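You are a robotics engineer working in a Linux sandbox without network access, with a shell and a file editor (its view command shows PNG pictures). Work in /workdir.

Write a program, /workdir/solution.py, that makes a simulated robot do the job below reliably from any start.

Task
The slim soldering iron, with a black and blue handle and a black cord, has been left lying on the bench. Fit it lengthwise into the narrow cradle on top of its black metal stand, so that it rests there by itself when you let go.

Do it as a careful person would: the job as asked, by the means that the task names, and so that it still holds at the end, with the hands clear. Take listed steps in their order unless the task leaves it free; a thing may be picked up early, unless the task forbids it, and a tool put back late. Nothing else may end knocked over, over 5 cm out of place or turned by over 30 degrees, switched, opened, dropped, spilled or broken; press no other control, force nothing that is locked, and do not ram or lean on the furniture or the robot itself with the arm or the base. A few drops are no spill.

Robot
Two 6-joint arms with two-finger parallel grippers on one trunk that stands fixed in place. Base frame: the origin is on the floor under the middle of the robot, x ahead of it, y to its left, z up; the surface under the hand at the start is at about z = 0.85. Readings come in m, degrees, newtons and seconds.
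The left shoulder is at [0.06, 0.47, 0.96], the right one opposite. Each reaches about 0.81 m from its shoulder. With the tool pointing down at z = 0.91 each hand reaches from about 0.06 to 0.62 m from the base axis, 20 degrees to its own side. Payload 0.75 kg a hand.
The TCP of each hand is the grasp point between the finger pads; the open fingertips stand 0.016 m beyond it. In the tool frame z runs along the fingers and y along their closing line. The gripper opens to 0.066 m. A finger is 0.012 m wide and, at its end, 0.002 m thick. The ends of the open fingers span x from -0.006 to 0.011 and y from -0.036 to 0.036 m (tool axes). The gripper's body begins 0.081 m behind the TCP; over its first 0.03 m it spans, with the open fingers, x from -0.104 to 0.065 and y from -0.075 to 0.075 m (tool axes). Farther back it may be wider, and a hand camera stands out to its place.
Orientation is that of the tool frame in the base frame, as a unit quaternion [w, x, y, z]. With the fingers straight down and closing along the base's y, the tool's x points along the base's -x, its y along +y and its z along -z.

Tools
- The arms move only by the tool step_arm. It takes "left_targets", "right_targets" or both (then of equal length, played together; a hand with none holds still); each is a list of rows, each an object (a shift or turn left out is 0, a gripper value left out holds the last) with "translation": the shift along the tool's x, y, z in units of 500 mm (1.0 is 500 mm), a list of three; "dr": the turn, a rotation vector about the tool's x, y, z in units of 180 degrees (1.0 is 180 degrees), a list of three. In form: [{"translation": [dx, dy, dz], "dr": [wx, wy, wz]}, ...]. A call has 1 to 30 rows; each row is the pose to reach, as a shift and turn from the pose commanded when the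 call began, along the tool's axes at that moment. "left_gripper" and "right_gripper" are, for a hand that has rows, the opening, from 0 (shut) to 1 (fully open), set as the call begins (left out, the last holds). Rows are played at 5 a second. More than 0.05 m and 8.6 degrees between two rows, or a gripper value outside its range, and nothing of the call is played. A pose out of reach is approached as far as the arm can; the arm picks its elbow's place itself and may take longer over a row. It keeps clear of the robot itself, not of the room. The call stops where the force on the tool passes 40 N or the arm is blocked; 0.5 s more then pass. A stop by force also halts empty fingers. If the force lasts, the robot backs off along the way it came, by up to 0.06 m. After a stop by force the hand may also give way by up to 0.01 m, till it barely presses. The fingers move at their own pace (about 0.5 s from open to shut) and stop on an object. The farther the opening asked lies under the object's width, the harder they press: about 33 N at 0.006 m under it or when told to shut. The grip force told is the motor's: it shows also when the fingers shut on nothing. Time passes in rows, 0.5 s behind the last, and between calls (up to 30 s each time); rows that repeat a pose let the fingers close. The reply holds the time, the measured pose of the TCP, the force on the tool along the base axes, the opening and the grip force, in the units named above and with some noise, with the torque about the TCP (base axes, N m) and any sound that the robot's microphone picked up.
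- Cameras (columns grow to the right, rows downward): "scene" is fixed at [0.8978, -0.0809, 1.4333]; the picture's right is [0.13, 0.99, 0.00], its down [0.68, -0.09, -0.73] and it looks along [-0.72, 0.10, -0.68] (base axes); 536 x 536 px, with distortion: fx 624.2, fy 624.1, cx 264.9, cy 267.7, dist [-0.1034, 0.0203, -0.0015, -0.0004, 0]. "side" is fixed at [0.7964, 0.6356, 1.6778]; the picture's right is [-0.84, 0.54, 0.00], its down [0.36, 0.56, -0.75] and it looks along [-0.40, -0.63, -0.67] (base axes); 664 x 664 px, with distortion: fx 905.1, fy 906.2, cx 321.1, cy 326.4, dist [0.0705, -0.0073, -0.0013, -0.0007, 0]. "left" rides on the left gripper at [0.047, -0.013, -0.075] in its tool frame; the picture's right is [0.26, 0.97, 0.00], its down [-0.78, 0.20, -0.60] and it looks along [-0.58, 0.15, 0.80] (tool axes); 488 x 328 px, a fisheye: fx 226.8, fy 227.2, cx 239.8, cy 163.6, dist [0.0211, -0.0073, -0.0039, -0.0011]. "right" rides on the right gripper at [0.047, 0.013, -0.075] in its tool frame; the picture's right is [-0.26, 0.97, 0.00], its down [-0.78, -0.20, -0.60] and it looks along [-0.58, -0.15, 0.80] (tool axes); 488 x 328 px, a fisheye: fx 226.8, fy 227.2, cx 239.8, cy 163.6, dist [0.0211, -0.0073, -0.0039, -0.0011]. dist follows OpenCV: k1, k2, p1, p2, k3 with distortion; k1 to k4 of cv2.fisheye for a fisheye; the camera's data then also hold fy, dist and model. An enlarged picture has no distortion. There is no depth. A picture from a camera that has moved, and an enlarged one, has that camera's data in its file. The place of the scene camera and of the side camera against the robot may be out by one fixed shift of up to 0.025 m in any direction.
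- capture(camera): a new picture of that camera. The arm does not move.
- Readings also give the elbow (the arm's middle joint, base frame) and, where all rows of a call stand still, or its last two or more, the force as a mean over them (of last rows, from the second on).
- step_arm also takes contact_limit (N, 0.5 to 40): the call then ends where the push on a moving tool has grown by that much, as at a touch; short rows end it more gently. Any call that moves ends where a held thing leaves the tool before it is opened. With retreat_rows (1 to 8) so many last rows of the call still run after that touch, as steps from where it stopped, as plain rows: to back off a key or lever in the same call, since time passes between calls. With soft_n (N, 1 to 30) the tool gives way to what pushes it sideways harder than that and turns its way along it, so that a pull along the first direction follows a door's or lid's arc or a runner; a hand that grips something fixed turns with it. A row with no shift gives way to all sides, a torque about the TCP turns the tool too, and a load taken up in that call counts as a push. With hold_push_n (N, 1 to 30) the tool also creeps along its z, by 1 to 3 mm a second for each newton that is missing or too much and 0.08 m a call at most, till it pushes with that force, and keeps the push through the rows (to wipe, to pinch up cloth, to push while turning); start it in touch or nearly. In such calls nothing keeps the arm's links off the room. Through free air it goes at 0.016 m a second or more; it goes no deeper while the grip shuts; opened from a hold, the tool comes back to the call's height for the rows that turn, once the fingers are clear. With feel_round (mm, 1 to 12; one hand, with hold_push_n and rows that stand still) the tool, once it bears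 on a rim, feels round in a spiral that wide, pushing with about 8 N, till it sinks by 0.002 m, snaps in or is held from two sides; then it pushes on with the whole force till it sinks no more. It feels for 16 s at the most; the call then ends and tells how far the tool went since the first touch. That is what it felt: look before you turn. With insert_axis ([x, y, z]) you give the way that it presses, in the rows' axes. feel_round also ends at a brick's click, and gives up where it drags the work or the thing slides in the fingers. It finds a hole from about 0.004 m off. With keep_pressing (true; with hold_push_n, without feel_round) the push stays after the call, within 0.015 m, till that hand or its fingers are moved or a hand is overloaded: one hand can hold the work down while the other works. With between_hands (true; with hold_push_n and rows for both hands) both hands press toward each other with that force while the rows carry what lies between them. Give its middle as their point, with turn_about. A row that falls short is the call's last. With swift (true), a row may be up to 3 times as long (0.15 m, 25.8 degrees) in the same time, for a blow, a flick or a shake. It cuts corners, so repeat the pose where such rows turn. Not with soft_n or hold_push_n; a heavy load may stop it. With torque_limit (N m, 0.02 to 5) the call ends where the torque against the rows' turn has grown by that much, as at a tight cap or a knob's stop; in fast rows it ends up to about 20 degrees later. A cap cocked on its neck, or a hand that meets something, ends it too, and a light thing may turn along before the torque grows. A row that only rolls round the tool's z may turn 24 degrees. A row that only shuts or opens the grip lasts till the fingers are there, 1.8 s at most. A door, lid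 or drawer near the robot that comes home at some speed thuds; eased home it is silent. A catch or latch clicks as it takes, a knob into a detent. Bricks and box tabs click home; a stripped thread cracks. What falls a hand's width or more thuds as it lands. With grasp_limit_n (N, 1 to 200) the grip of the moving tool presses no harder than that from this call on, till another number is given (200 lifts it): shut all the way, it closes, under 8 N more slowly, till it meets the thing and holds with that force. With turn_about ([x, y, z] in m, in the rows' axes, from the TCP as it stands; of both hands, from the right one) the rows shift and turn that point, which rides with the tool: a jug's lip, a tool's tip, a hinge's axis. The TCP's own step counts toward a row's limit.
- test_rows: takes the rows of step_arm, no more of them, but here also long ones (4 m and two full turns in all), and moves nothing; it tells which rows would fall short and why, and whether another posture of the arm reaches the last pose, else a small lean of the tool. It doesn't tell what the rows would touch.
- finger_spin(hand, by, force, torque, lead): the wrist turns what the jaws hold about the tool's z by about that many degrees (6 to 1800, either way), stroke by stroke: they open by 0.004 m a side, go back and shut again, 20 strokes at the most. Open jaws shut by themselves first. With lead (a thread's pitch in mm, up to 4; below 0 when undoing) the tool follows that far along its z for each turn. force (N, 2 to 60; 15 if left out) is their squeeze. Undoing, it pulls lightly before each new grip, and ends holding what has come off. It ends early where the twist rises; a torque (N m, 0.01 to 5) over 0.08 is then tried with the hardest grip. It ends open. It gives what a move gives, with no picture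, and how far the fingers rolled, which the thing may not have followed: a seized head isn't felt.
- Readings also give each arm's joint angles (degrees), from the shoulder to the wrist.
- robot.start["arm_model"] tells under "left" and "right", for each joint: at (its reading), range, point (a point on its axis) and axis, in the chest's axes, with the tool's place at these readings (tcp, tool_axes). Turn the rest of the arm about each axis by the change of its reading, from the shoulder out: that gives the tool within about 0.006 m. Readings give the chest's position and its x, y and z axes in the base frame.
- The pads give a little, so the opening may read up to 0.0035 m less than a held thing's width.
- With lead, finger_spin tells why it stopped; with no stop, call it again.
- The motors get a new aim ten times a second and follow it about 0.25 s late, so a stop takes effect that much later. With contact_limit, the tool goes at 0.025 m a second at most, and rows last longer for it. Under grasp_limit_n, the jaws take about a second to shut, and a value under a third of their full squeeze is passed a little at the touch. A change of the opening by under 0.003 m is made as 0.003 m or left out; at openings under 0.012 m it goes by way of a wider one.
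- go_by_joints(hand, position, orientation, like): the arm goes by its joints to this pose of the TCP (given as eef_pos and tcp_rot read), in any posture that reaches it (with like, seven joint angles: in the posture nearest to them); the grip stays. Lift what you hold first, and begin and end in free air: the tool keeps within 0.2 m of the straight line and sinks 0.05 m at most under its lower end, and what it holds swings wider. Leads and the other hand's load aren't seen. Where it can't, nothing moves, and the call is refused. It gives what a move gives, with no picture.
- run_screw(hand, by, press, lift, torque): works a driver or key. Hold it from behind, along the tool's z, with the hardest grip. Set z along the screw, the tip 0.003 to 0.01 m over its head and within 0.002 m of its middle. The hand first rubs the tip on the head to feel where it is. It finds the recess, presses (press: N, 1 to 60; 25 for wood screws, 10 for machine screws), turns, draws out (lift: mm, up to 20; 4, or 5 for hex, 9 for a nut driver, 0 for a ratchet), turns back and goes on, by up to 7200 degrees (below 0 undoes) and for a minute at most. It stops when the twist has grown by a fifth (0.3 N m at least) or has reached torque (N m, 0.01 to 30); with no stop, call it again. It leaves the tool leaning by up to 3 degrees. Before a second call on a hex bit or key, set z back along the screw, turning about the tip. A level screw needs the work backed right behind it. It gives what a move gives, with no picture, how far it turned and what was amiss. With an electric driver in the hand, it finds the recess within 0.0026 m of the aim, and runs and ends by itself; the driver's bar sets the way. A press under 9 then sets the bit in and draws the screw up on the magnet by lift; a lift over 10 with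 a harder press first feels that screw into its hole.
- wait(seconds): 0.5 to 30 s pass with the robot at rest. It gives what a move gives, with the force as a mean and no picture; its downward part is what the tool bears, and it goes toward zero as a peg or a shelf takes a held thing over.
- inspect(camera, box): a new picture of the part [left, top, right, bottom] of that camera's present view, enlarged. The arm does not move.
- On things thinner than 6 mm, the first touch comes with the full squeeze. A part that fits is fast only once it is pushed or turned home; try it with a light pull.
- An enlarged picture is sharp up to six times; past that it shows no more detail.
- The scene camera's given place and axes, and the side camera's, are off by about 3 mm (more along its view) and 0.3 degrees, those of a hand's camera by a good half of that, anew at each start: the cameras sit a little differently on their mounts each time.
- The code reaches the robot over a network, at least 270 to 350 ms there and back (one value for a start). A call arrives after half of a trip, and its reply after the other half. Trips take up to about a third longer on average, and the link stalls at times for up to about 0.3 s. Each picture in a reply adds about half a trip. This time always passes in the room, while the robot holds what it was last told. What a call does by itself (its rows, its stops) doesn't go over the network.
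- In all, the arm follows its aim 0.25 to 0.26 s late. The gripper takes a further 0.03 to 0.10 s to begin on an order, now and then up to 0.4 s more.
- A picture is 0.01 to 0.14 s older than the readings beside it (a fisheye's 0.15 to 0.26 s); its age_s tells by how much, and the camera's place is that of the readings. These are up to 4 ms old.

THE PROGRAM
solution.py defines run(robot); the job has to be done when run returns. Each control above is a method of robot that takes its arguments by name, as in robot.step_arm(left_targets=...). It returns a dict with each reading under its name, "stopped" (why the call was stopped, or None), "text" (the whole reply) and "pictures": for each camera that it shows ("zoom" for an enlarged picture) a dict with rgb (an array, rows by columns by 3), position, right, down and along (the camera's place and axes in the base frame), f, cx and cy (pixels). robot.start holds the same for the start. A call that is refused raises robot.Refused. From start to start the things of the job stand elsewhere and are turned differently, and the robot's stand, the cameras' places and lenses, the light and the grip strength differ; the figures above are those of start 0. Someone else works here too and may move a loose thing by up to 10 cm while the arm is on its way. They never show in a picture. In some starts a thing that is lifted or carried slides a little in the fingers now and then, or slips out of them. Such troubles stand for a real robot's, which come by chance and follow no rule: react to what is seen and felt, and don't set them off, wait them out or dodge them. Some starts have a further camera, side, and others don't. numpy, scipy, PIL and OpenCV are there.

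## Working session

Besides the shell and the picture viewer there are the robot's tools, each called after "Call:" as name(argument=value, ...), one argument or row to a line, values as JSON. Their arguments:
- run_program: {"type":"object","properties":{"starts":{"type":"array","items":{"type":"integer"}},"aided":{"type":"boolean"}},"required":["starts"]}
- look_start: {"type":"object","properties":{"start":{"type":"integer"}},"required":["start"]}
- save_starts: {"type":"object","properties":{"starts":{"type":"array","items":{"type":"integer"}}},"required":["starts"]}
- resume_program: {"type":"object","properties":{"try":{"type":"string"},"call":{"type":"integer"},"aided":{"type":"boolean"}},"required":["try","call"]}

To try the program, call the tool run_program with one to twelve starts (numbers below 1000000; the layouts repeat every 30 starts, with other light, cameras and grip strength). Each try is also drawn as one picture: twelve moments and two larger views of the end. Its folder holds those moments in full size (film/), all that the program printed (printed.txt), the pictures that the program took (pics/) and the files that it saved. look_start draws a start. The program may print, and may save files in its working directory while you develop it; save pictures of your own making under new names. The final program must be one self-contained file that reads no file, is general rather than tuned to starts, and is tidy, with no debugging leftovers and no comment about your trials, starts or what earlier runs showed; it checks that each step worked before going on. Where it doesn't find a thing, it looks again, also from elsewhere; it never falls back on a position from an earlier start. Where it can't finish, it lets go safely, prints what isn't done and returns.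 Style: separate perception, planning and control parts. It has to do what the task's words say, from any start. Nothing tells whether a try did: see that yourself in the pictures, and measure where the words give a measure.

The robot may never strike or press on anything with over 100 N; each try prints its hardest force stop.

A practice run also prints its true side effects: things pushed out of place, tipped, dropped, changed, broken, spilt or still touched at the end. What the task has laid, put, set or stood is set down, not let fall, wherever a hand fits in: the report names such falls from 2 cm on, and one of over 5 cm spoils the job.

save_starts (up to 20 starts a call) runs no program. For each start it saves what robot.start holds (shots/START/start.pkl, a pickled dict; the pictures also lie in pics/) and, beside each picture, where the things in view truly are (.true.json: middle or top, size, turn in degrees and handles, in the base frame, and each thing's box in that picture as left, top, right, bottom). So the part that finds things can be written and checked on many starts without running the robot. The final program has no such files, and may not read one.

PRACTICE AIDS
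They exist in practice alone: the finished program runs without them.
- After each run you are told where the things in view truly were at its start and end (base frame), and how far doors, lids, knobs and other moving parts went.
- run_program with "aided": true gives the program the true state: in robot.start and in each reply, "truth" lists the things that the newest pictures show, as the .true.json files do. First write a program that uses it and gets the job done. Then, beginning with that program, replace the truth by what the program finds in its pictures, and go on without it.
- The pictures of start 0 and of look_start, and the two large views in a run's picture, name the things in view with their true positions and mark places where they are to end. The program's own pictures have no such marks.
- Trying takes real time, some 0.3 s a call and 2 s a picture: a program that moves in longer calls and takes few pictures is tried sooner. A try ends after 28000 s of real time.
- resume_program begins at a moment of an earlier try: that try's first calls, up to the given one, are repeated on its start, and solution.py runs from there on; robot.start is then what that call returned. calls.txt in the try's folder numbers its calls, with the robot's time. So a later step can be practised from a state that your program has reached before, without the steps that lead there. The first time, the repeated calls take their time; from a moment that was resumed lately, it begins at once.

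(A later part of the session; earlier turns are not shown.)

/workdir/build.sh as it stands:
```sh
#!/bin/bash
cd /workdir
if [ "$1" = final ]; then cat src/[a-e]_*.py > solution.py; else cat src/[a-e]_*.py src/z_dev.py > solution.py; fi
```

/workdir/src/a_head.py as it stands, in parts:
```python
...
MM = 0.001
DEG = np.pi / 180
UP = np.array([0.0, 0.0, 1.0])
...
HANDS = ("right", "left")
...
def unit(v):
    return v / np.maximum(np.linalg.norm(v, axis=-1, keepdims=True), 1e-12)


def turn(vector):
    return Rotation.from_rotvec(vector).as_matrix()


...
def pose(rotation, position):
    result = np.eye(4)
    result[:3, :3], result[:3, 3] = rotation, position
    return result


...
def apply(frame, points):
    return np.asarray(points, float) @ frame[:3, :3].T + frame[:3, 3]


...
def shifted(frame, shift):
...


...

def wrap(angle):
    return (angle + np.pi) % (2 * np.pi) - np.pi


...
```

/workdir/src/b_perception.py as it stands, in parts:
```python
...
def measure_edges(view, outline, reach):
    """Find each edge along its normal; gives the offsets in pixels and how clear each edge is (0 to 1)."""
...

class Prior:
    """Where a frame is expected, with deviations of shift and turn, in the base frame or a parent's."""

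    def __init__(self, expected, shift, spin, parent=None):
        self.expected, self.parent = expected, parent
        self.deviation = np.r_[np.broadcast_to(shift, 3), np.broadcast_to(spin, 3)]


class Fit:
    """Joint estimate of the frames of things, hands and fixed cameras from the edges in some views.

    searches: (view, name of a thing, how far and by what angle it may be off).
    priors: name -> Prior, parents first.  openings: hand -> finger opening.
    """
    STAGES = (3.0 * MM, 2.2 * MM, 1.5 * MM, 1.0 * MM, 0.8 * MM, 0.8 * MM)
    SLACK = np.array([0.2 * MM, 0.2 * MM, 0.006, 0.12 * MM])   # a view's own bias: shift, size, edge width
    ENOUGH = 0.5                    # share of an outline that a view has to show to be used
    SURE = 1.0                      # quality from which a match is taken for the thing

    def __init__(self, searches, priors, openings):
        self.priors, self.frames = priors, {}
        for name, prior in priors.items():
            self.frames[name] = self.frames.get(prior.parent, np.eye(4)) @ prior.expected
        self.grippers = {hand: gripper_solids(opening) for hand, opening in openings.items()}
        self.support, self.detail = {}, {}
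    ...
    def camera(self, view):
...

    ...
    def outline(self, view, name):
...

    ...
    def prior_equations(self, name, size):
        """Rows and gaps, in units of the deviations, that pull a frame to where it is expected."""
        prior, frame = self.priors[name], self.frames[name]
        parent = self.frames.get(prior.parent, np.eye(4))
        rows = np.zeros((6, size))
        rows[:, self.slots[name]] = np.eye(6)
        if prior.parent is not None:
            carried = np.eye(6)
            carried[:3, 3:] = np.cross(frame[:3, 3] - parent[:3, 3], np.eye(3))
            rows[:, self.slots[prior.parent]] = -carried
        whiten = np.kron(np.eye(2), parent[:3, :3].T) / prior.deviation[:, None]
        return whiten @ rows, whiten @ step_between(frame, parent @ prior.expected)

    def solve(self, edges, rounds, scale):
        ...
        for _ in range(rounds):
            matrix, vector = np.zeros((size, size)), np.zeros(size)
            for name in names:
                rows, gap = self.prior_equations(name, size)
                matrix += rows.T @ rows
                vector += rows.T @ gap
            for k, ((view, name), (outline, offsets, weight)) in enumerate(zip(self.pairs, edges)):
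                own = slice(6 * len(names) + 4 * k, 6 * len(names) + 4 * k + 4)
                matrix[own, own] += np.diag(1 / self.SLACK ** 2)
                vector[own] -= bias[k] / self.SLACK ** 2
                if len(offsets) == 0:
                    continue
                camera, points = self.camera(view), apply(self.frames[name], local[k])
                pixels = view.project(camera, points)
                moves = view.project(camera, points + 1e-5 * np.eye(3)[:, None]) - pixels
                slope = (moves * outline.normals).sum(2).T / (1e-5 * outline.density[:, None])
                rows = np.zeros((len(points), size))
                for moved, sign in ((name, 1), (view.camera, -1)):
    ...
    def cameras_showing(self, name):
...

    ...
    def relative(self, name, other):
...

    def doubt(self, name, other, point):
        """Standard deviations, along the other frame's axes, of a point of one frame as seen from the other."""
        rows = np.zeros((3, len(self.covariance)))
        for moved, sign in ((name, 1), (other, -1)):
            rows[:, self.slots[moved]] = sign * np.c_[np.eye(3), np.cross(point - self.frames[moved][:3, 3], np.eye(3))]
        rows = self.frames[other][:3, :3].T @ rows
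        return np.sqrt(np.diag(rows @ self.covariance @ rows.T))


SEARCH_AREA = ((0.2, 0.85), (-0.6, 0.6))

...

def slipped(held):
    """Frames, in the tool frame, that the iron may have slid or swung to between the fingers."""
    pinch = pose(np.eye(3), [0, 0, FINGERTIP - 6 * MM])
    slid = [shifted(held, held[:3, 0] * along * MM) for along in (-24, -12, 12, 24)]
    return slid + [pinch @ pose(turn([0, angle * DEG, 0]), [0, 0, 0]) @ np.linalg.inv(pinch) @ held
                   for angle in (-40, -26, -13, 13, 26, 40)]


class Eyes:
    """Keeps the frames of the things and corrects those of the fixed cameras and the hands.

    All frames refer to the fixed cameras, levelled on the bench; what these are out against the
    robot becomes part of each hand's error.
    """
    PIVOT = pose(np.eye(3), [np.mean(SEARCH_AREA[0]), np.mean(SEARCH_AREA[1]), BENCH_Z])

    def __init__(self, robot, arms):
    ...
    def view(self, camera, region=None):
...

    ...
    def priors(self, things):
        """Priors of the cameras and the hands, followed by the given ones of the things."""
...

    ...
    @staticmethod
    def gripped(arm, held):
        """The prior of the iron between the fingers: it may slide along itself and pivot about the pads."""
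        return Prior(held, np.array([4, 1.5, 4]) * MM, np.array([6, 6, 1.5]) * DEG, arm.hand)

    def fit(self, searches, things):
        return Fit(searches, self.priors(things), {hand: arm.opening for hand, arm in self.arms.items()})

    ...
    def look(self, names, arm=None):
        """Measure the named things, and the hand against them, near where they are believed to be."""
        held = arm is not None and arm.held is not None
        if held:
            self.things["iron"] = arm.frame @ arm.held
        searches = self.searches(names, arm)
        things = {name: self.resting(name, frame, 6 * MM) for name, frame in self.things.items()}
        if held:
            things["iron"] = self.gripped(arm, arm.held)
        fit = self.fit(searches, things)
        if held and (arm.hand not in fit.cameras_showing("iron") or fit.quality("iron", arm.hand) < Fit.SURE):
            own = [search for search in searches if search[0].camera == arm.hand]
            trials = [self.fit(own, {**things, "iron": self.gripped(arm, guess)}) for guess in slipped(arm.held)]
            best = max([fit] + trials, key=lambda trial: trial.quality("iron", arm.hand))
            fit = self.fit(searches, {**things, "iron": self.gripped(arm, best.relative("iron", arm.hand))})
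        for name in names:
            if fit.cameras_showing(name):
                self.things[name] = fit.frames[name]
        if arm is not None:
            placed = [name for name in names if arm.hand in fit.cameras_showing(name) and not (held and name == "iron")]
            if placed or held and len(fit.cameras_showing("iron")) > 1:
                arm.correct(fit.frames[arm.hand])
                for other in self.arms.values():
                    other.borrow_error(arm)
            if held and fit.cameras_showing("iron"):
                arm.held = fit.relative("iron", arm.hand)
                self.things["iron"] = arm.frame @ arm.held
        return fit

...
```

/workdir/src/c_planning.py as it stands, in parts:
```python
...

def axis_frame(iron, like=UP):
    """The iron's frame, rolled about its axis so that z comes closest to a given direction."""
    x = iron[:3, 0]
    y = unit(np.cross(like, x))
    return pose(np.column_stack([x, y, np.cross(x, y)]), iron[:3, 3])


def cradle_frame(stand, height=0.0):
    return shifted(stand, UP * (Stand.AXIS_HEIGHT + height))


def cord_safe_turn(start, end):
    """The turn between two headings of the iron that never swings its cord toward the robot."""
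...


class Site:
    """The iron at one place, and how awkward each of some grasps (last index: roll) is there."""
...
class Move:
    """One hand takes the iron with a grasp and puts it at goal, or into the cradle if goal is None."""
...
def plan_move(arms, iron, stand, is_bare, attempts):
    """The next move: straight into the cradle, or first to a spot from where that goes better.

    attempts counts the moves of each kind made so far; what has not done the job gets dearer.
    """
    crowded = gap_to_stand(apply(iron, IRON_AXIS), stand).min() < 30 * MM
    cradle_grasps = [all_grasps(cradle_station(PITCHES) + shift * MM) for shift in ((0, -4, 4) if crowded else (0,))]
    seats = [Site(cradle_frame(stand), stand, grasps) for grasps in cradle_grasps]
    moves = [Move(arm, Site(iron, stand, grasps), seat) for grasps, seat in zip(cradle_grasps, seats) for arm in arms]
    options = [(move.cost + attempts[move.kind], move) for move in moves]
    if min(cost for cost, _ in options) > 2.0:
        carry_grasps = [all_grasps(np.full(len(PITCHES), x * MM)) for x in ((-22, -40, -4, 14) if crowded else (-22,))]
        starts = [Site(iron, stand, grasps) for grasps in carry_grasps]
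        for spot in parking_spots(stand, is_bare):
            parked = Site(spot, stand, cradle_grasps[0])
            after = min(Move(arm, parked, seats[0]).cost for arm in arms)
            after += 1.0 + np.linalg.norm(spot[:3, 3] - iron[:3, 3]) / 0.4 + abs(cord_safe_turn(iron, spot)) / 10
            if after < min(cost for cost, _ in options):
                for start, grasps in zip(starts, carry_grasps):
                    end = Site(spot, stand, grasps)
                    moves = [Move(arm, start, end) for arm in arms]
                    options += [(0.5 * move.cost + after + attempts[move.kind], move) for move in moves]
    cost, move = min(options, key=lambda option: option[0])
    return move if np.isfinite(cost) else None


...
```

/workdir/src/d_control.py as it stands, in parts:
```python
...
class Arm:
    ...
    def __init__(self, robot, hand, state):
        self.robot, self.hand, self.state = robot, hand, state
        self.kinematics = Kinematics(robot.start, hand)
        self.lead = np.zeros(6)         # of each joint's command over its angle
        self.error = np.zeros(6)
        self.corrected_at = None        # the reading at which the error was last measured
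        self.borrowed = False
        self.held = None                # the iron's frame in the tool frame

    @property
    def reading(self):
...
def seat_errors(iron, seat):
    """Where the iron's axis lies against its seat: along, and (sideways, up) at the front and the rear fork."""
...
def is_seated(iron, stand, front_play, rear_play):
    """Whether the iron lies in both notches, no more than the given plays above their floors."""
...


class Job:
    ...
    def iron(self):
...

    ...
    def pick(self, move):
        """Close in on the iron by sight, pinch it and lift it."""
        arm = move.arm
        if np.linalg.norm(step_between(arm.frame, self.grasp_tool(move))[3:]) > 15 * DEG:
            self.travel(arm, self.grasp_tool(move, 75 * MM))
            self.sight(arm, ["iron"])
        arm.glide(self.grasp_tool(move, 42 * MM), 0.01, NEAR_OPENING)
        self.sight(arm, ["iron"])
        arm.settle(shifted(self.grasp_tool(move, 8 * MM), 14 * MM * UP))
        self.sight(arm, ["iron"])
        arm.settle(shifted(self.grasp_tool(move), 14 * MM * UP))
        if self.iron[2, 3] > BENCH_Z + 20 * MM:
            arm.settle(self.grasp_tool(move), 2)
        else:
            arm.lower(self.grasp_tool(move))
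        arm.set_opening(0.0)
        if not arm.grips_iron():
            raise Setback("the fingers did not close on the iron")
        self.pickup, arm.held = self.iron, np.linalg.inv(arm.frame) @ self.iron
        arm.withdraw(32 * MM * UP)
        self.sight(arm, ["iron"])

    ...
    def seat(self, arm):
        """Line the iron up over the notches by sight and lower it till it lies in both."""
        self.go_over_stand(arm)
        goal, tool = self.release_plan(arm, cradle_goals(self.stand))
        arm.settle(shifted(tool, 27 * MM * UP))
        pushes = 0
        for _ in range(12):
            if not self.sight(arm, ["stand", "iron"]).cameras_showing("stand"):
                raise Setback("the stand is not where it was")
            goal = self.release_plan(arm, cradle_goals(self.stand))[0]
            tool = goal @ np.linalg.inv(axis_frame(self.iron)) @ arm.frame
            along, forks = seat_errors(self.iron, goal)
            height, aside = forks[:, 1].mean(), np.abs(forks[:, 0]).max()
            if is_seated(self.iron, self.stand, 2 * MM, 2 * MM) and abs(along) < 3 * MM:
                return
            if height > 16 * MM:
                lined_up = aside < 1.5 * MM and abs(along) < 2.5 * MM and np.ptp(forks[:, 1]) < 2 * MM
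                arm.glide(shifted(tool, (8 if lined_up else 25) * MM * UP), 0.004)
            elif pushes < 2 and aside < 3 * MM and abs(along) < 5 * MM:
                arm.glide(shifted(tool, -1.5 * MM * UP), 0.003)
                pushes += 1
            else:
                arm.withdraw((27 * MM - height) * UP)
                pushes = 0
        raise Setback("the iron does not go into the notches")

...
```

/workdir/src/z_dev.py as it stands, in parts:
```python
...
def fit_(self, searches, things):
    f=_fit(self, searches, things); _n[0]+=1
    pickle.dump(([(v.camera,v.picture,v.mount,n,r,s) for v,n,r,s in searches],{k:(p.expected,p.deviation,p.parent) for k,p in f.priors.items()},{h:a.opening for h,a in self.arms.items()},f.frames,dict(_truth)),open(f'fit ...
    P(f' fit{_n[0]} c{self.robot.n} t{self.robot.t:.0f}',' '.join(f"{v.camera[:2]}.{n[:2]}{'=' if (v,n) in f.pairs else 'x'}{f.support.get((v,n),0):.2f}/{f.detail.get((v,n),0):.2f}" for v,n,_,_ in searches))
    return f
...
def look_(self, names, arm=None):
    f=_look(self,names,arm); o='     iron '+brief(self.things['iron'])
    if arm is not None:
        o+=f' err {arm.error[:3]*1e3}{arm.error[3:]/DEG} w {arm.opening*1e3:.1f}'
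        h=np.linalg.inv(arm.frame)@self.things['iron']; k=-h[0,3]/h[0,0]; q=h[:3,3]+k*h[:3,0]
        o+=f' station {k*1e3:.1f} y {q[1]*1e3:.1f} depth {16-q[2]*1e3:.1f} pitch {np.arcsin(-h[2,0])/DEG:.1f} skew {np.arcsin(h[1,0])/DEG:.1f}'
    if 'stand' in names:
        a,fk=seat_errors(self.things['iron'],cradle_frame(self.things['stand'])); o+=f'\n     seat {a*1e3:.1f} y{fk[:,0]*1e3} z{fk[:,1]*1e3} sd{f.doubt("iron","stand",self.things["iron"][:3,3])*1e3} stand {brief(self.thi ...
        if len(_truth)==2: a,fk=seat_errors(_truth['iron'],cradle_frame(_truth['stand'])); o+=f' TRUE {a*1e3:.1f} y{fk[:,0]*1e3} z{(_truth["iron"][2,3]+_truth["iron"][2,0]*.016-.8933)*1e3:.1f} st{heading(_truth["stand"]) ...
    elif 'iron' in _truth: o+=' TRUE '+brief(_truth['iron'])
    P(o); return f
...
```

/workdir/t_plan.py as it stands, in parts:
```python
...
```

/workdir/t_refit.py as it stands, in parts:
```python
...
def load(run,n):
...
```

```bash
cd /workdir && awk '/^> seat/{n++} n==1' runs/016_start6/log.txt | grep '^ fit' | head -8;  awk '/^> seat/{n++} n==1' runs/016_start4/log.txt | grep '^ fit' | head -5; cat t_refit.py
```

```text
 fit31 c126 t240 sc.st=0.62/0.57 sc.ir=0.87/0.60 si.stx0.00/0.00 si.ir=0.77/0.00 ri.st=0.94/0.81 ri.ir=0.94/0.80
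 fit32 c130 t245 sc.st=0.75/0.61 sc.ir=0.75/0.58 si.stx0.00/0.00 si.irx0.00/0.00 ri.st=0.98/0.63 ri.ir=0.82/0.77
 fit33 c134 t251 sc.st=0.81/0.59 sc.ir=0.57/0.35 si.stx0.00/0.00 si.irx0.00/0.00 ri.st=0.91/0.54 ri.ir=0.91/0.78
 fit34 c138 t257 sc.st=0.83/0.61 sc.irx0.00/0.00 si.stx0.00/0.00 si.irx0.00/0.00 ri.st=0.76/0.70 ri.ir=0.74/0.67
 fit35 c142 t262 sc.st=0.82/0.55 sc.irx0.00/0.00 si.stx0.00/0.00 si.irx0.00/0.00 ri.st=0.88/0.72 ri.ir=0.76/0.62
 fit36 c147 t269 sc.st=0.67/0.58 sc.ir=0.77/0.71 si.stx0.00/0.00 si.irx0.00/0.00 ri.st=1.00/0.82 ri.ir=0.81/0.91
 fit37 c151 t275 sc.st=0.80/0.62 sc.ir=0.61/0.47 si.stx0.00/0.00 si.irx0.00/0.00 ri.st=0.89/0.56 ri.ir=0.91/0.67
 fit38 c155 t280 sc.st=0.83/0.57 sc.irx0.00/0.00 si.stx0.00/0.00 si.irx0.00/0.00 ri.st=0.82/0.70 ri.ir=0.75/0.60
 fit22 c81 t142 sc.st=0.72/0.52 sc.ir=0.94/0.84 si.st=0.91/0.85 si.irx0.28/0.09 ri.st=0.92/0.78 ri.ir=0.90/0.84
 fit23 c85 t149 sc.st=0.80/0.59 sc.ir=0.87/0.82 si.st=0.85/0.71 si.irx0.00/0.00 ri.st=1.00/0.85 ri.ir=0.87/0.73
 fit24 c89 t154 sc.st=0.90/0.55 sc.irx0.00/0.00 si.st=0.83/0.96 si.irx0.00/0.00 ri.st=0.96/0.80 ri.ir=0.91/0.75
 fit25 c93 t160 sc.st=0.91/0.52 sc.irx0.00/0.00 si.st=0.84/0.91 si.irx0.00/0.00 ri.st=0.91/0.80 ri.ir=0.80/0.71
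 fit26 c97 t164 sc.st=0.91/0.51 sc.irx0.00/0.00 si.st=0.85/0.93 si.irx0.00/0.00 ri.st=0.88/0.83 ri.ir=0.78/0.71
from lib import *
import sys,time
def load(run,n):
    searches,priors,openings,frames,truth=pickle.load(open(f'runs/{run}/fit{n:03d}.pkl','rb'))
    views={}
    S=[]
    for cam,pic,mount,name,reach,swing in searches:
        if id(pic) not in views:
            v=View(cam,pic,np.eye(4)); v.mount=mount; views[id(pic)]=v
        S.append((views[id(pic)],name,reach,swing))
    Pr={k:Prior(e,d[:3],d[3:],p) for k,(e,d,p) in priors.items()}
    return S,Pr,openings,frames,truth,list(views.values())
if __name__=='__main__':
    run=[r for r in sorted(glob.glob('runs/'+sys.argv[1]+'*'))][0][5:]
    ims=[]
    for n in sys.argv[2:]:
        S,Pr,op,fr,tr,views=load(run,int(n)); t=time.time()
        f=Fit(S,Pr,op)
        print(n,' '.join(f"{v.camera[:2]}.{n[:2]}{'=' if (v,n) in f.pairs else 'x'}{f.support.get((v,n),0):.2f}/{f.detail.get((v,n),0):.2f}" for v,n,_,_ in S),round(time.time()-t,1))
        for v in views:
            k=660/v.width; im=draw(f,v,k); o=np.zeros((660,660,3),np.uint8); o[:min(660,im.shape[0]),:min(660,im.shape[1])]=im[:660,:660]; ims.append(o)
    while len(ims)%3 and len(ims)>3: ims.append(ims[0]*0)
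    cv2.imwrite('view/refit.png',np.vstack([np.hstack(ims[i:i+3]) for i in range(0,len(ims),3)]))
```

```bash
cd /workdir && python3 t_refit.py 016_start6 34 37
```

```text
34 sc.st=0.83/0.61 sc.irx0.00/0.00 si.stx0.00/0.00 si.irx0.00/0.00 ri.st=0.76/0.70 ri.ir=0.74/0.67 0.9
37 sc.st=0.80/0.62 sc.ir=0.61/0.47 si.stx0.00/0.00 si.irx0.00/0.00 ri.st=0.89/0.56 ri.ir=0.91/0.67 1.0
```

View /workdir/view/refit.png

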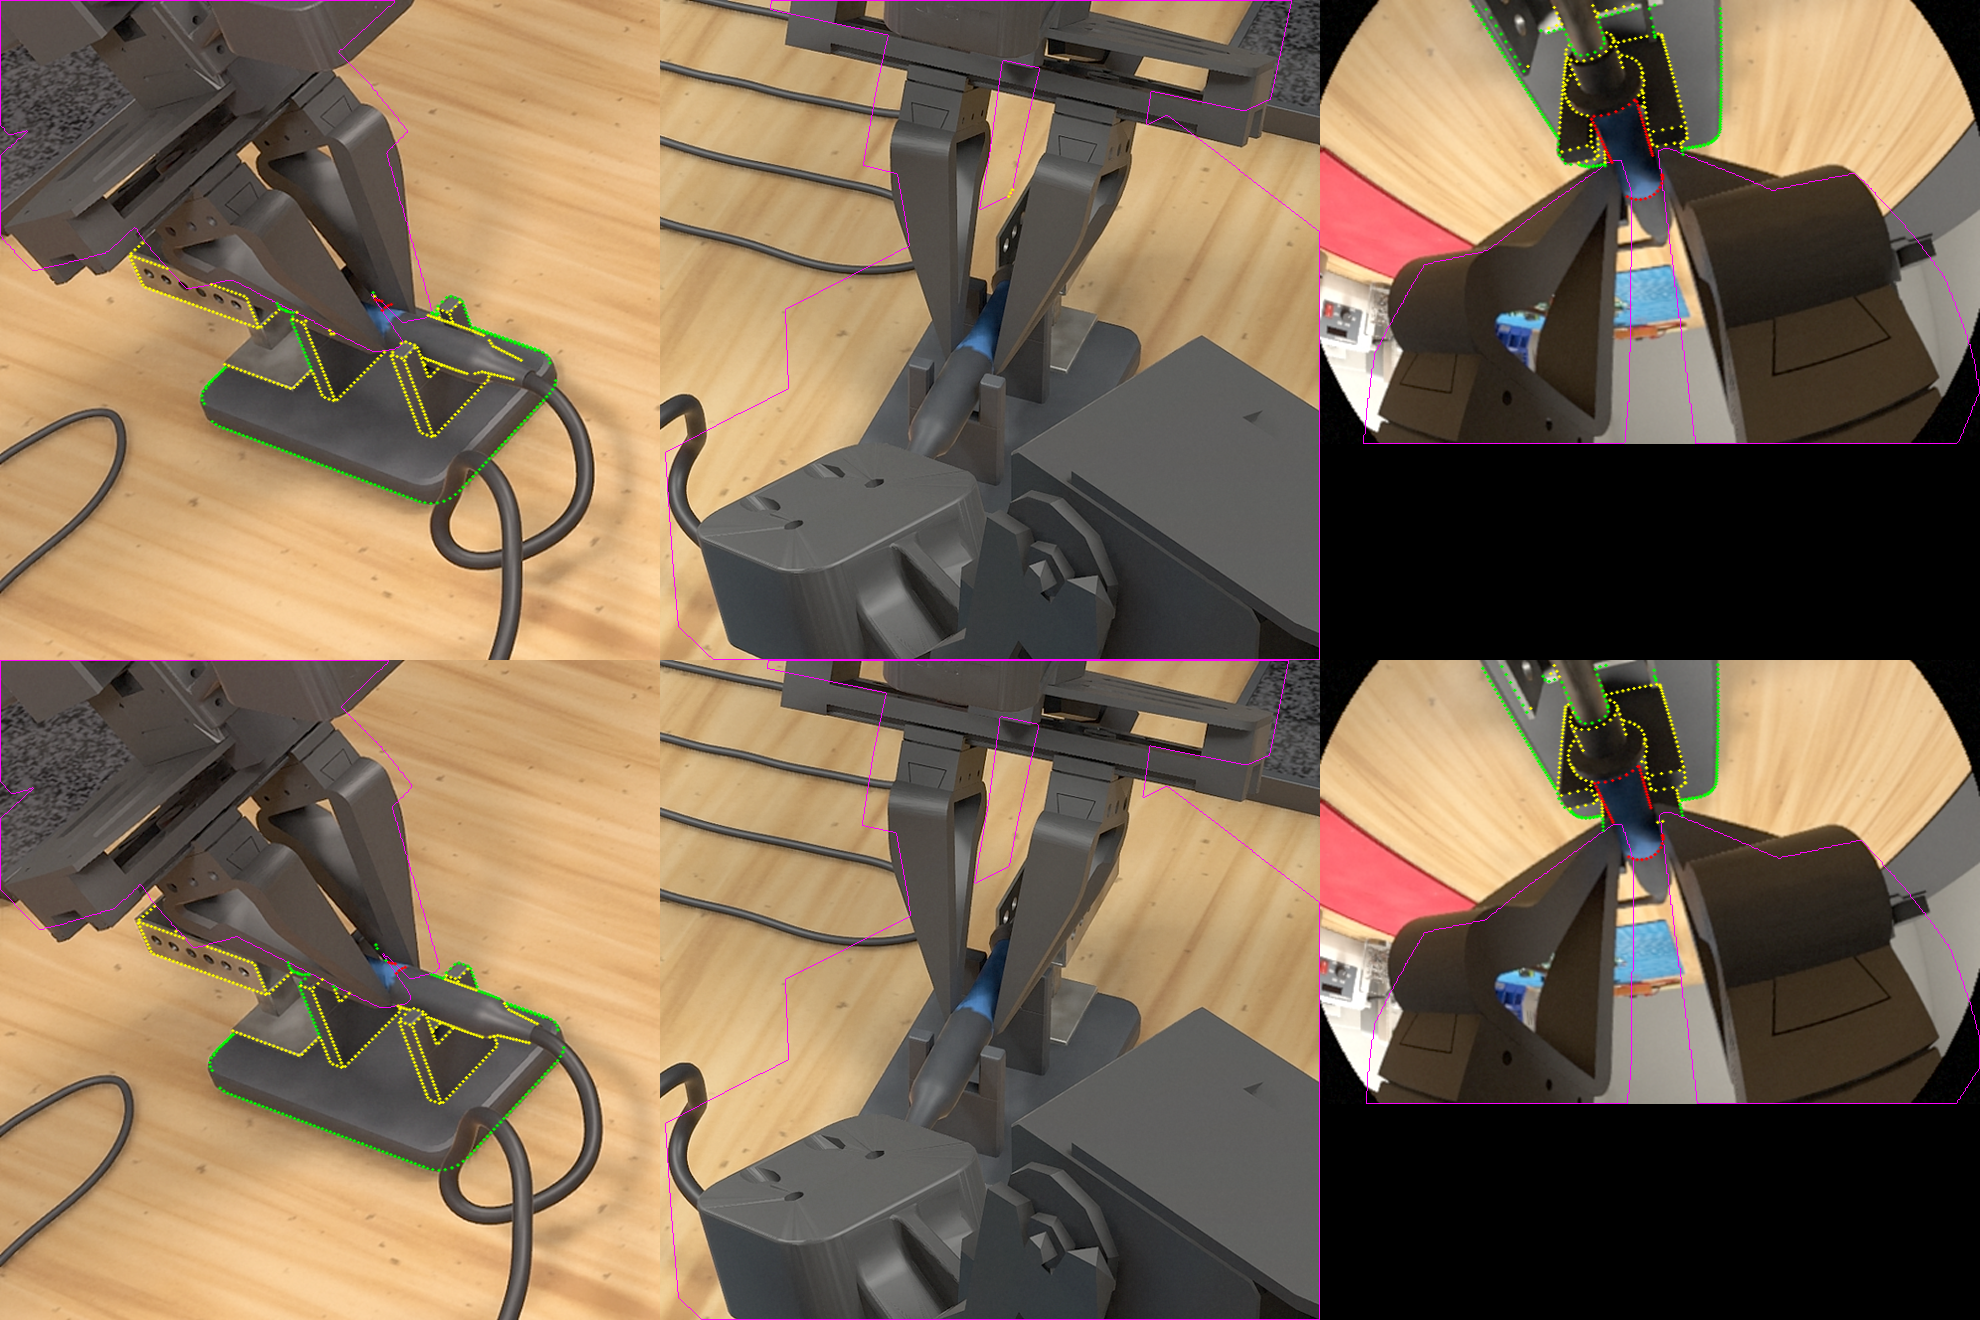

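```bash
cd /workdir && cat > t_resid.py <<'E'
from t_refit import *
import re,collections
acc=collections.defaultdict(list); only=[]
for d in sorted(glob.glob('runs/01[0126]_*')):
    run=d[5:]; L=open(d+'/log.txt').read().split('\n'); c=0
    for l in L:
        m=re.match(r' fit(\d+)',l)
        if not m or not re.search(r'sc.st=.*sc.ir=0.[6-9].*si.ir=0.[6-9].*(ri|le).st=0.[7-9].*(ri|le).ir=0.[7-9]',l): continue
        c+=1
        if c>4: break
        S,Pr,op,fr,tr,views=load(run,int(m.group(1))); hv=[v for v in views if v.camera in HANDS][0]
        f=Fit([s for s in S if not (s[0] is hv and s[1]=='iron')],{**Pr,'iron':Prior(fr['iron'],.01,.1)},op)
        if len(f.cameras_showing('iron'))<2: continue
        g=Fit([s for s in S if (s[0] is hv or s[1]=='stand')],Pr,op)
        cam=f.camera(hv); p=f.frames['iron'][:3,3]; los=unit(p-cam[:3,3]); e=g.frames['iron'][:3,3]-p
        only.append(e@los*1e3); print(run,m.group(1),'los %.1f'%(e@los*1e3),'dist %.0f'%(np.linalg.norm(p-cam[:3,3])*1e3),(f.frames['stand'][:3,:3].T@e*1e3).round(1),end=' | ' if len(only)%2 else '\n')
        h=Fit(S,Pr,op); o=h.outline(hv,'iron'); off,cl=measure_edges(hv,o,1.2*MM)
        loc=apply(np.linalg.inv(h.frames['iron']),o.points)/MM; ac=o.across@h.frames['iron'][:3,:3]
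        for q,a,k,r,w in zip(loc,ac,o.kind,off/o.density/MM,cl):
            if w<.3: continue
            if abs(a[0])>.5: acc['ring',round(q[0]),round(np.hypot(*q[1:])),k].append(r*np.sign(a[0]))
            else: acc['side',int(q[0]//6*6),0,k].append(r*np.sign(a[1:]@q[1:]))
print('\nmean',np.mean(only),np.std(only))
for k in sorted(acc):
    if len(acc[k])>60: print(k,len(acc[k]),'%.2f'%np.median(acc[k]),end='; ')
E
python3 t_resid.py
```

```text
010_start7 23 los -5.2 dist 97 [ 4.2 -0.7  3. ] | 010_start7 25 los -4.7 dist 97 [ 3.2 -0.2  3.5]
011_start0 21 los -0.4 dist 96 [-0.   0.4  0.7] | 011_start0 23 los -1.5 dist 97 [0.3 0.2 1.9]
011_start1 31 los 0.3 dist 98 [ 0.3 -0.7 -1.4] | 011_start1 52 los -0.2 dist 98 [-0.3 -0.   0.6]
011_start1 83 los -0.6 dist 95 [ 0.3 -0.3  0.5] | 011_start3 20 los -0.4 dist 96 [ 0.5 -0.1  0.1]
011_start3 21 los -4.6 dist 96 [ 3.6 -0.7  2.7] | 011_start3 22 los -4.4 dist 96 [ 3.4 -0.6  2.8]
011_start3 23 los -3.2 dist 96 [ 2.2 -0.6  2.2] | 012_start1 46 los -1.0 dist 95 [ 0.5 -0.9  0.6]
012_start1 47 los -0.8 dist 95 [ 0.1 -0.7  0.8] | 012_start1 57 los -0.4 dist 93 [ 0.4 -0.1  0.1]
012_start1 58 los -1.2 dist 94 [ 0.4 -1.3  0.7] | 016_start10 23 los -1.5 dist 97 [0.6 0.6 1.5]
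016_start10 24 los -1.3 dist 97 [ 0.5 -0.   1.3] | 016_start10 25 los -2.0 dist 97 [0.8 0.1 1.9]
016_start10 26 los -2.1 dist 97 [0.6 0.2 2.2] | 016_start11 28 los -0.3 dist 95 [-0.1  0.2  0.7]
016_start8 23 los -0.9 dist 95 [ 0.5 -0.5  0.8] | 016_start8 24 los -3.6 dist 95 [ 2.9 -0.8  1.9]
016_start8 25 los -4.0 dist 95 [ 3.1 -0.5  2.6] | 016_start9 47 los -1.8 dist 94 [0.3 0.  2.2]
016_start9 48 los -1.0 dist 93 [0.3 0.5 1.2] | 
mean -1.8688378356542565 1.6101458553259258
('ring', -9, 7, np.int64(2)) 68 -0.22; ('ring', 29, 6, np.int64(2)) 81 -0.09; ('ring', 32, 8, np.int64(2)) 96 -0.09; ('ring', 32, 8, np.int64(3)) 124 0.29; ('ring', 34, 8, np.int64(3)) 106 -0.03; ('ring', 43, 3, np.int64(1)) 83 -0.04; ('ring', 43, 5, np.int64(3)) 233 0.40; ('side', -12, 0, np.int64(2)) 101 0.17; ('side', 6, 0, np.int64(2)) 180 -0.27; ('side', 12, 0, np.int64(2)) 242 -0.15; ('side', 18, 0, np.int64(2)) 242 -0.12; ('side', 24, 0, np.int64(2)) 103 -0.04; ('side', 30, 0, np.int64(1)) 67 -0.29; ('side', 30, 0, np.int64(3)) 264 -0.17; ('side', 36, 0, np.int64(3)) 175 0.05; ('side', 42, 0, np.int64(1)) 203 0.27; ('side', 42, 0, np.int64(3)) 124 -0.08; ('side', 48, 0, np.int64(1)) 94 0.24; ('side', 48, 0, np.int64(3)) 102 0.13; 
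```

```bash
cd /workdir && python3 - <<'E'
p='src/b_perception.py'; s=open(p).read()
old=s[s.index("class Prior:"):s.index("class Fit:")]
new='''class Prior:
    """Where a frame is expected, in the base frame or a parent's.

    The deviations of shift and turn hold at the frame's origin along the parent's axes, or in the frame about.
    """

    def __init__(self, expected, shift, spin, parent=None, about=None):
        self.expected, self.parent = expected, parent
        self.about = pose(np.eye(3), expected[:3, 3]) if about is None else about
        self.deviation = np.r_[np.broadcast_to(shift, 3), np.broadcast_to(spin, 3)]


def carried(lever):
    """Turns the step of a frame into that of a frame fixed to it at the end of a lever."""
    matrix = np.eye(6)
    matrix[:3, 3:] = np.cross(lever, np.eye(3))
    return matrix


'''
s=s.replace(old,new)
old=s[s.index("        if prior.parent is not None:\n"):s.index("        return whiten @ rows")]
new='''        if prior.parent is not None:
            rows[:, self.slots[prior.parent]] = -carried(frame[:3, 3] - parent[:3, 3])
        lever = parent[:3, :3] @ (prior.about - prior.expected)[:3, 3]
        whiten = np.kron(np.eye(2), (parent @ prior.about)[:3, :3].T) @ carried(lever) / prior.deviation[:, None]
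'''
s=s.replace(old,new)
s=s.replace('''    ENOUGH = 0.5 ''','''    HELD_SLACK = SLACK * [1, 1, 6, 1]                          # little of a held thing shows to the hand
    ENOUGH = 0.5 ''')
s=s.replace('''                matrix[own, own] += np.diag(1 / self.SLACK ** 2)
                vector[own] -= bias[k] / self.SLACK ** 2''','''                slack = self.HELD_SLACK if self.priors[name].parent == view.camera else self.SLACK
                matrix[own, own] += np.diag(1 / slack ** 2)
                vector[own] -= bias[k] / slack ** 2''')
old=s[s.index("    def doubt(self, name, other, point):"):s.index("SEARCH_AREA =")]
new='''    def doubt(self, name, other, frame):
        """Deviations, at a frame's origin and along its axes, of where one body lies against the other."""
        rows = np.zeros((3, len(self.covariance)))
        for moved, sign in ((name, 1), (other, -1)):
            rows[:, self.slots[moved]] = sign * frame[:3, :3].T @ carried((frame - self.frames[moved])[:3, 3])[:3]
        return np.sqrt(np.diag(rows @ self.covariance @ rows.T))


'''
s=s.replace(old,new)
old=s[s.index("def slipped(held):"):s.index("class Eyes:")]
new='''def pinch_frame(held):
    """Where the fingers pinch the iron, in the tool frame: x along the iron, z toward the hand."""
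    frame = axis_frame(held, -UP)
    return shifted(frame, -frame[0, 3] / max(abs(frame[0, 0]), 0.3) * np.sign(frame[0, 0]) * frame[:3, 0])


def slipped(held):
    """Frames, in the tool frame, that the iron may have slid or swung to between the fingers."""
    pinch = pinch_frame(held)
    slid = [shifted(held, held[:3, 0] * along * MM) for along in (-24, -12, 12, 24)]
    return slid + [pinch @ pose(turn([0, angle * DEG, 0]), [0, 0, 0]) @ np.linalg.inv(pinch) @ held
                   for angle in (-40, -26, -13, 13, 26, 40)]


'''
s=s.replace(old,new)
old=s[s.index("    def gripped(arm, held):"):s.index("    def fit(self, searches")]
new='''    def gripped(arm, held, depth_doubt):
        """The prior of the iron between the fingers: it may slide along itself and pivot about the pads."""
        return Prior(held, [4 * MM, 1.5 * MM, depth_doubt], np.array([6, 6, 1.5]) * DEG, arm.hand, pinch_frame(held))

'''
s=s.replace(old,new)
s=s.replace("self.gripped(arm, arm.held)","self.gripped(arm, arm.held, np.hypot(arm.depth_doubt, 0.4 * MM))")
s=s.replace('''self.gripped(arm, guess)}) for guess''','''self.gripped(arm, guess, 3 * MM)}) for guess''')
s=s.replace('''self.gripped(arm, best.relative("iron", arm.hand))''','''self.gripped(arm, best.relative("iron", arm.hand), 3 * MM)''')
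s=s.replace('''                arm.held = fit.relative("iron", arm.hand)
''','''                arm.held = fit.relative("iron", arm.hand)
                arm.depth_doubt = fit.doubt("iron", arm.hand, fit.frames[arm.hand] @ pinch_frame(arm.held))[2]
''')
open(p,'w').write(s)

p='src/c_planning.py'; s=open(p).read()
i=s.index("def axis_frame"); j=s.index("def cradle_frame"); af=s[i:j]; s=s[:i]+s[j:]
old=s[s.index("            after = min(Move(arm, parked"):s.index("    cost, move = min(options")]
new='''            after = {arm: Move(arm, parked, seats[0]).cost for arm in arms}
            detour = 1.0 + np.linalg.norm(spot[:3, 3] - iron[:3, 3]) / 0.4 + abs(cord_safe_turn(iron, spot)) / 10
            for arm in arms:
                rest = detour + min(cost + (second is arm) for second, cost in after.items())
                if rest < min(cost for cost, _ in options):
                    moves = [Move(arm, start, Site(spot, stand, grasps)) for start, grasps in zip(starts, carry_grasps)]
                    options += [(0.5 * move.cost + rest + attempts[move.kind], move) for move in moves]
'''
s=s.replace(old,new)
open(p,'w').write(s)
p='src/a_head.py'; s=open(p).read()
s=s.replace("def wrap(angle):",af.replace("def axis_frame(iron, like=UP)","def axis_frame(frame, like=UP)").replace("The iron's frame, rolled about its axis so","The frame, rolled about its x so").replace("iron[","frame[")+"def wrap(angle):")
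open(p,'w').write(s)

p='src/d_control.py'; s=open(p).read()
s=s.replace('''        self.held = None                # the iron's frame in the tool frame
''','''        self.held = None                # the iron's frame in the tool frame
        self.depth_doubt = 0.0          # how well it is known how deep between the fingers it lies
''')
s=s.replace('''        self.pickup, arm.held = self.iron, np.linalg.inv(arm.frame) @ self.iron
''','''        self.pickup, arm.held, arm.depth_doubt = self.iron, np.linalg.inv(arm.frame) @ self.iron, 3 * MM
''')
s=s.replace('''            if is_seated(self.iron, self.stand, 2 * MM, 2 * MM) and abs(along) < 3 * MM:''','''            play = (2 + 2 * pushes) * MM
            if is_seated(self.iron, self.stand, play, play) and abs(along) < 1.5 * MM + play / 2:''')
open(p,'w').write(s)
p='src/z_dev.py'; s=open(p).read()
s=s.replace("(p.expected,p.deviation,p.parent)","(p.expected,p.deviation,p.parent,p.about)").replace('f.doubt("iron","stand",self.things["iron"][:3,3])','f.doubt("iron","stand",axis_frame(self.things["iron"]))')
s=s.replace("skew {np.arcsin(h[1,0])/DEG:.1f}'","skew {np.arcsin(h[1,0])/DEG:.1f} dd {arm.depth_doubt*1e3:.1f}'")
open(p,'w').write(s)
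p='t_refit.py'; s=open(p).read()
s=s.replace("Prior(e,d[:3],d[3:],p) for k,(e,d,p) in","Prior(e,d[:3],d[3:],*p) for k,(e,d,*p) in")
open(p,'w').write(s)
E
cat > t_chain.py <<'E'
# replay the held-iron looks of a run with the present prior chain
from t_refit import *
import re
for run in sys.argv[1:]:
    L=open(f'runs/{run}/log.txt').read().split('\n'); held=None; n=0; print(run)
    class A: pass
    for l in L:
        if l.startswith(('> let_go','> recover')):
            if n>3: break
            held=None; n=0
        m=re.match(r' fit(\d+)',l)
        if not m: continue
        S,Pr,op,fr,tr,views=load(run,int(m.group(1)))
        if 'iron' not in Pr or Pr['iron'].parent is None: continue
        a=A(); a.hand=Pr['iron'].parent
        if held is None: held=Pr['iron'].expected; dd=3*MM
        Pr['iron']=Eyes.gripped(a,held,np.hypot(dd,.4*MM)); f=Fit(S,Pr,op)
        held=f.relative('iron',a.hand); dd=f.doubt('iron',a.hand,f.frames[a.hand]@pinch_frame(held))[2]
        if not f.cameras_showing('stand'): continue
        n+=1
        if n>6: break
        al,fk=seat_errors(f.frames['iron'],cradle_frame(f.frames['stand'])); ta,tf=seat_errors(tr['iron'],cradle_frame(tr['stand']))
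        tz=tr["iron"][2,3]+tr["iron"][2,0]*.016-.8933; z=fk[0,1]*38/44+fk[1,1]*6/44
        print(f'  {len(f.cameras_showing("iron"))} dd{dd*1e3:.1f} z{tz*1e3:.0f} e({(al-ta)*1e3:.1f},{(z-tz)*1e3:.1f})',end=';')
    print()
E
python3 t_chain.py 016_start6 016_start4 016_start8 016_start5 016_start12 010_start7 011_start3 011_start2
```

```text
016_start6
  3 dd0.6 z46 e(-0.7,-1.2);  2 dd0.5 z28 e(-1.0,0.0);  2 dd0.4 z9 e(-0.4,0.1);  1 dd0.5 z2 e(-0.7,-0.1);  1 dd0.6 z1 e(0.1,0.4);  2 dd0.5 z26 e(-1.2,-0.5);
016_start4
  2 dd0.7 z50 e(-1.1,-0.2);  2 dd0.6 z25 e(-0.9,0.6);  1 dd0.7 z10 e(-0.2,0.8);  1 dd0.7 z1 e(-0.7,0.7);  1 dd0.8 z1 e(-0.2,0.8);  1 dd0.8 z29 e(-1.1,-0.0);
016_start8
  3 dd0.6 z56 e(-0.6,-0.8);  3 dd0.5 z29 e(-0.3,-0.6);  3 dd0.4 z9 e(-0.5,0.3);  3 dd0.4 z1 e(-0.1,-0.5);
016_start5
  3 dd0.6 z49 e(0.1,0.1);  2 dd0.5 z25 e(0.5,0.9);  2 dd0.4 z9 e(-0.3,0.3);  2 dd0.4 z2 e(0.2,-0.4);
016_start12
  3 dd0.6 z49 e(-1.6,0.3);  2 dd0.5 z29 e(-0.5,-0.5);  2 dd0.5 z11 e(-0.7,-0.5);  2 dd0.5 z1 e(-0.6,-0.1);
010_start7
  3 dd0.6 z52 e(-0.7,-0.3);  3 dd0.5 z25 e(-0.3,-0.1);  3 dd0.4 z9 e(-0.4,0.2);  3 dd0.4 z1 e(-0.7,-0.3);
011_start3
  3 dd0.7 z51 e(-1.7,0.3);  3 dd0.5 z25 e(-2.0,0.1);  3 dd0.4 z25 e(-1.9,-0.0);  3 dd0.4 z11 e(-2.1,1.0);  2 dd0.4 z1 e(-2.6,-0.1);
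011_start2
  3 dd0.5 z46 e(0.0,-0.3);  2 dd0.4 z28 e(0.2,0.4);  3 dd0.4 z25 e(-1.2,-0.3);  3 dd0.4 z8 e(-0.6,-0.1);  3 dd0.4 z1 e(-1.0,-0.7);
```

```bash
cd /workdir && ./build.sh; python3 t_plan.py 6 8 2 13
```

```text
 6 y  136 | l c0.9 f 1 p 32 r -0 b46 -> [-0.06  0.08] -158 | r c0.3 f 1 p 12 r  0 b45 4.1
 8 y -145 | r c1.8 f 1 p 24 r -5 b34 0.1
 2 y -102 | r c2.0 f 1 p 24 r 10 b38 0.2
13 y  -43 | r c2.6 f 1 p 12 r 20 b34 4.6
```

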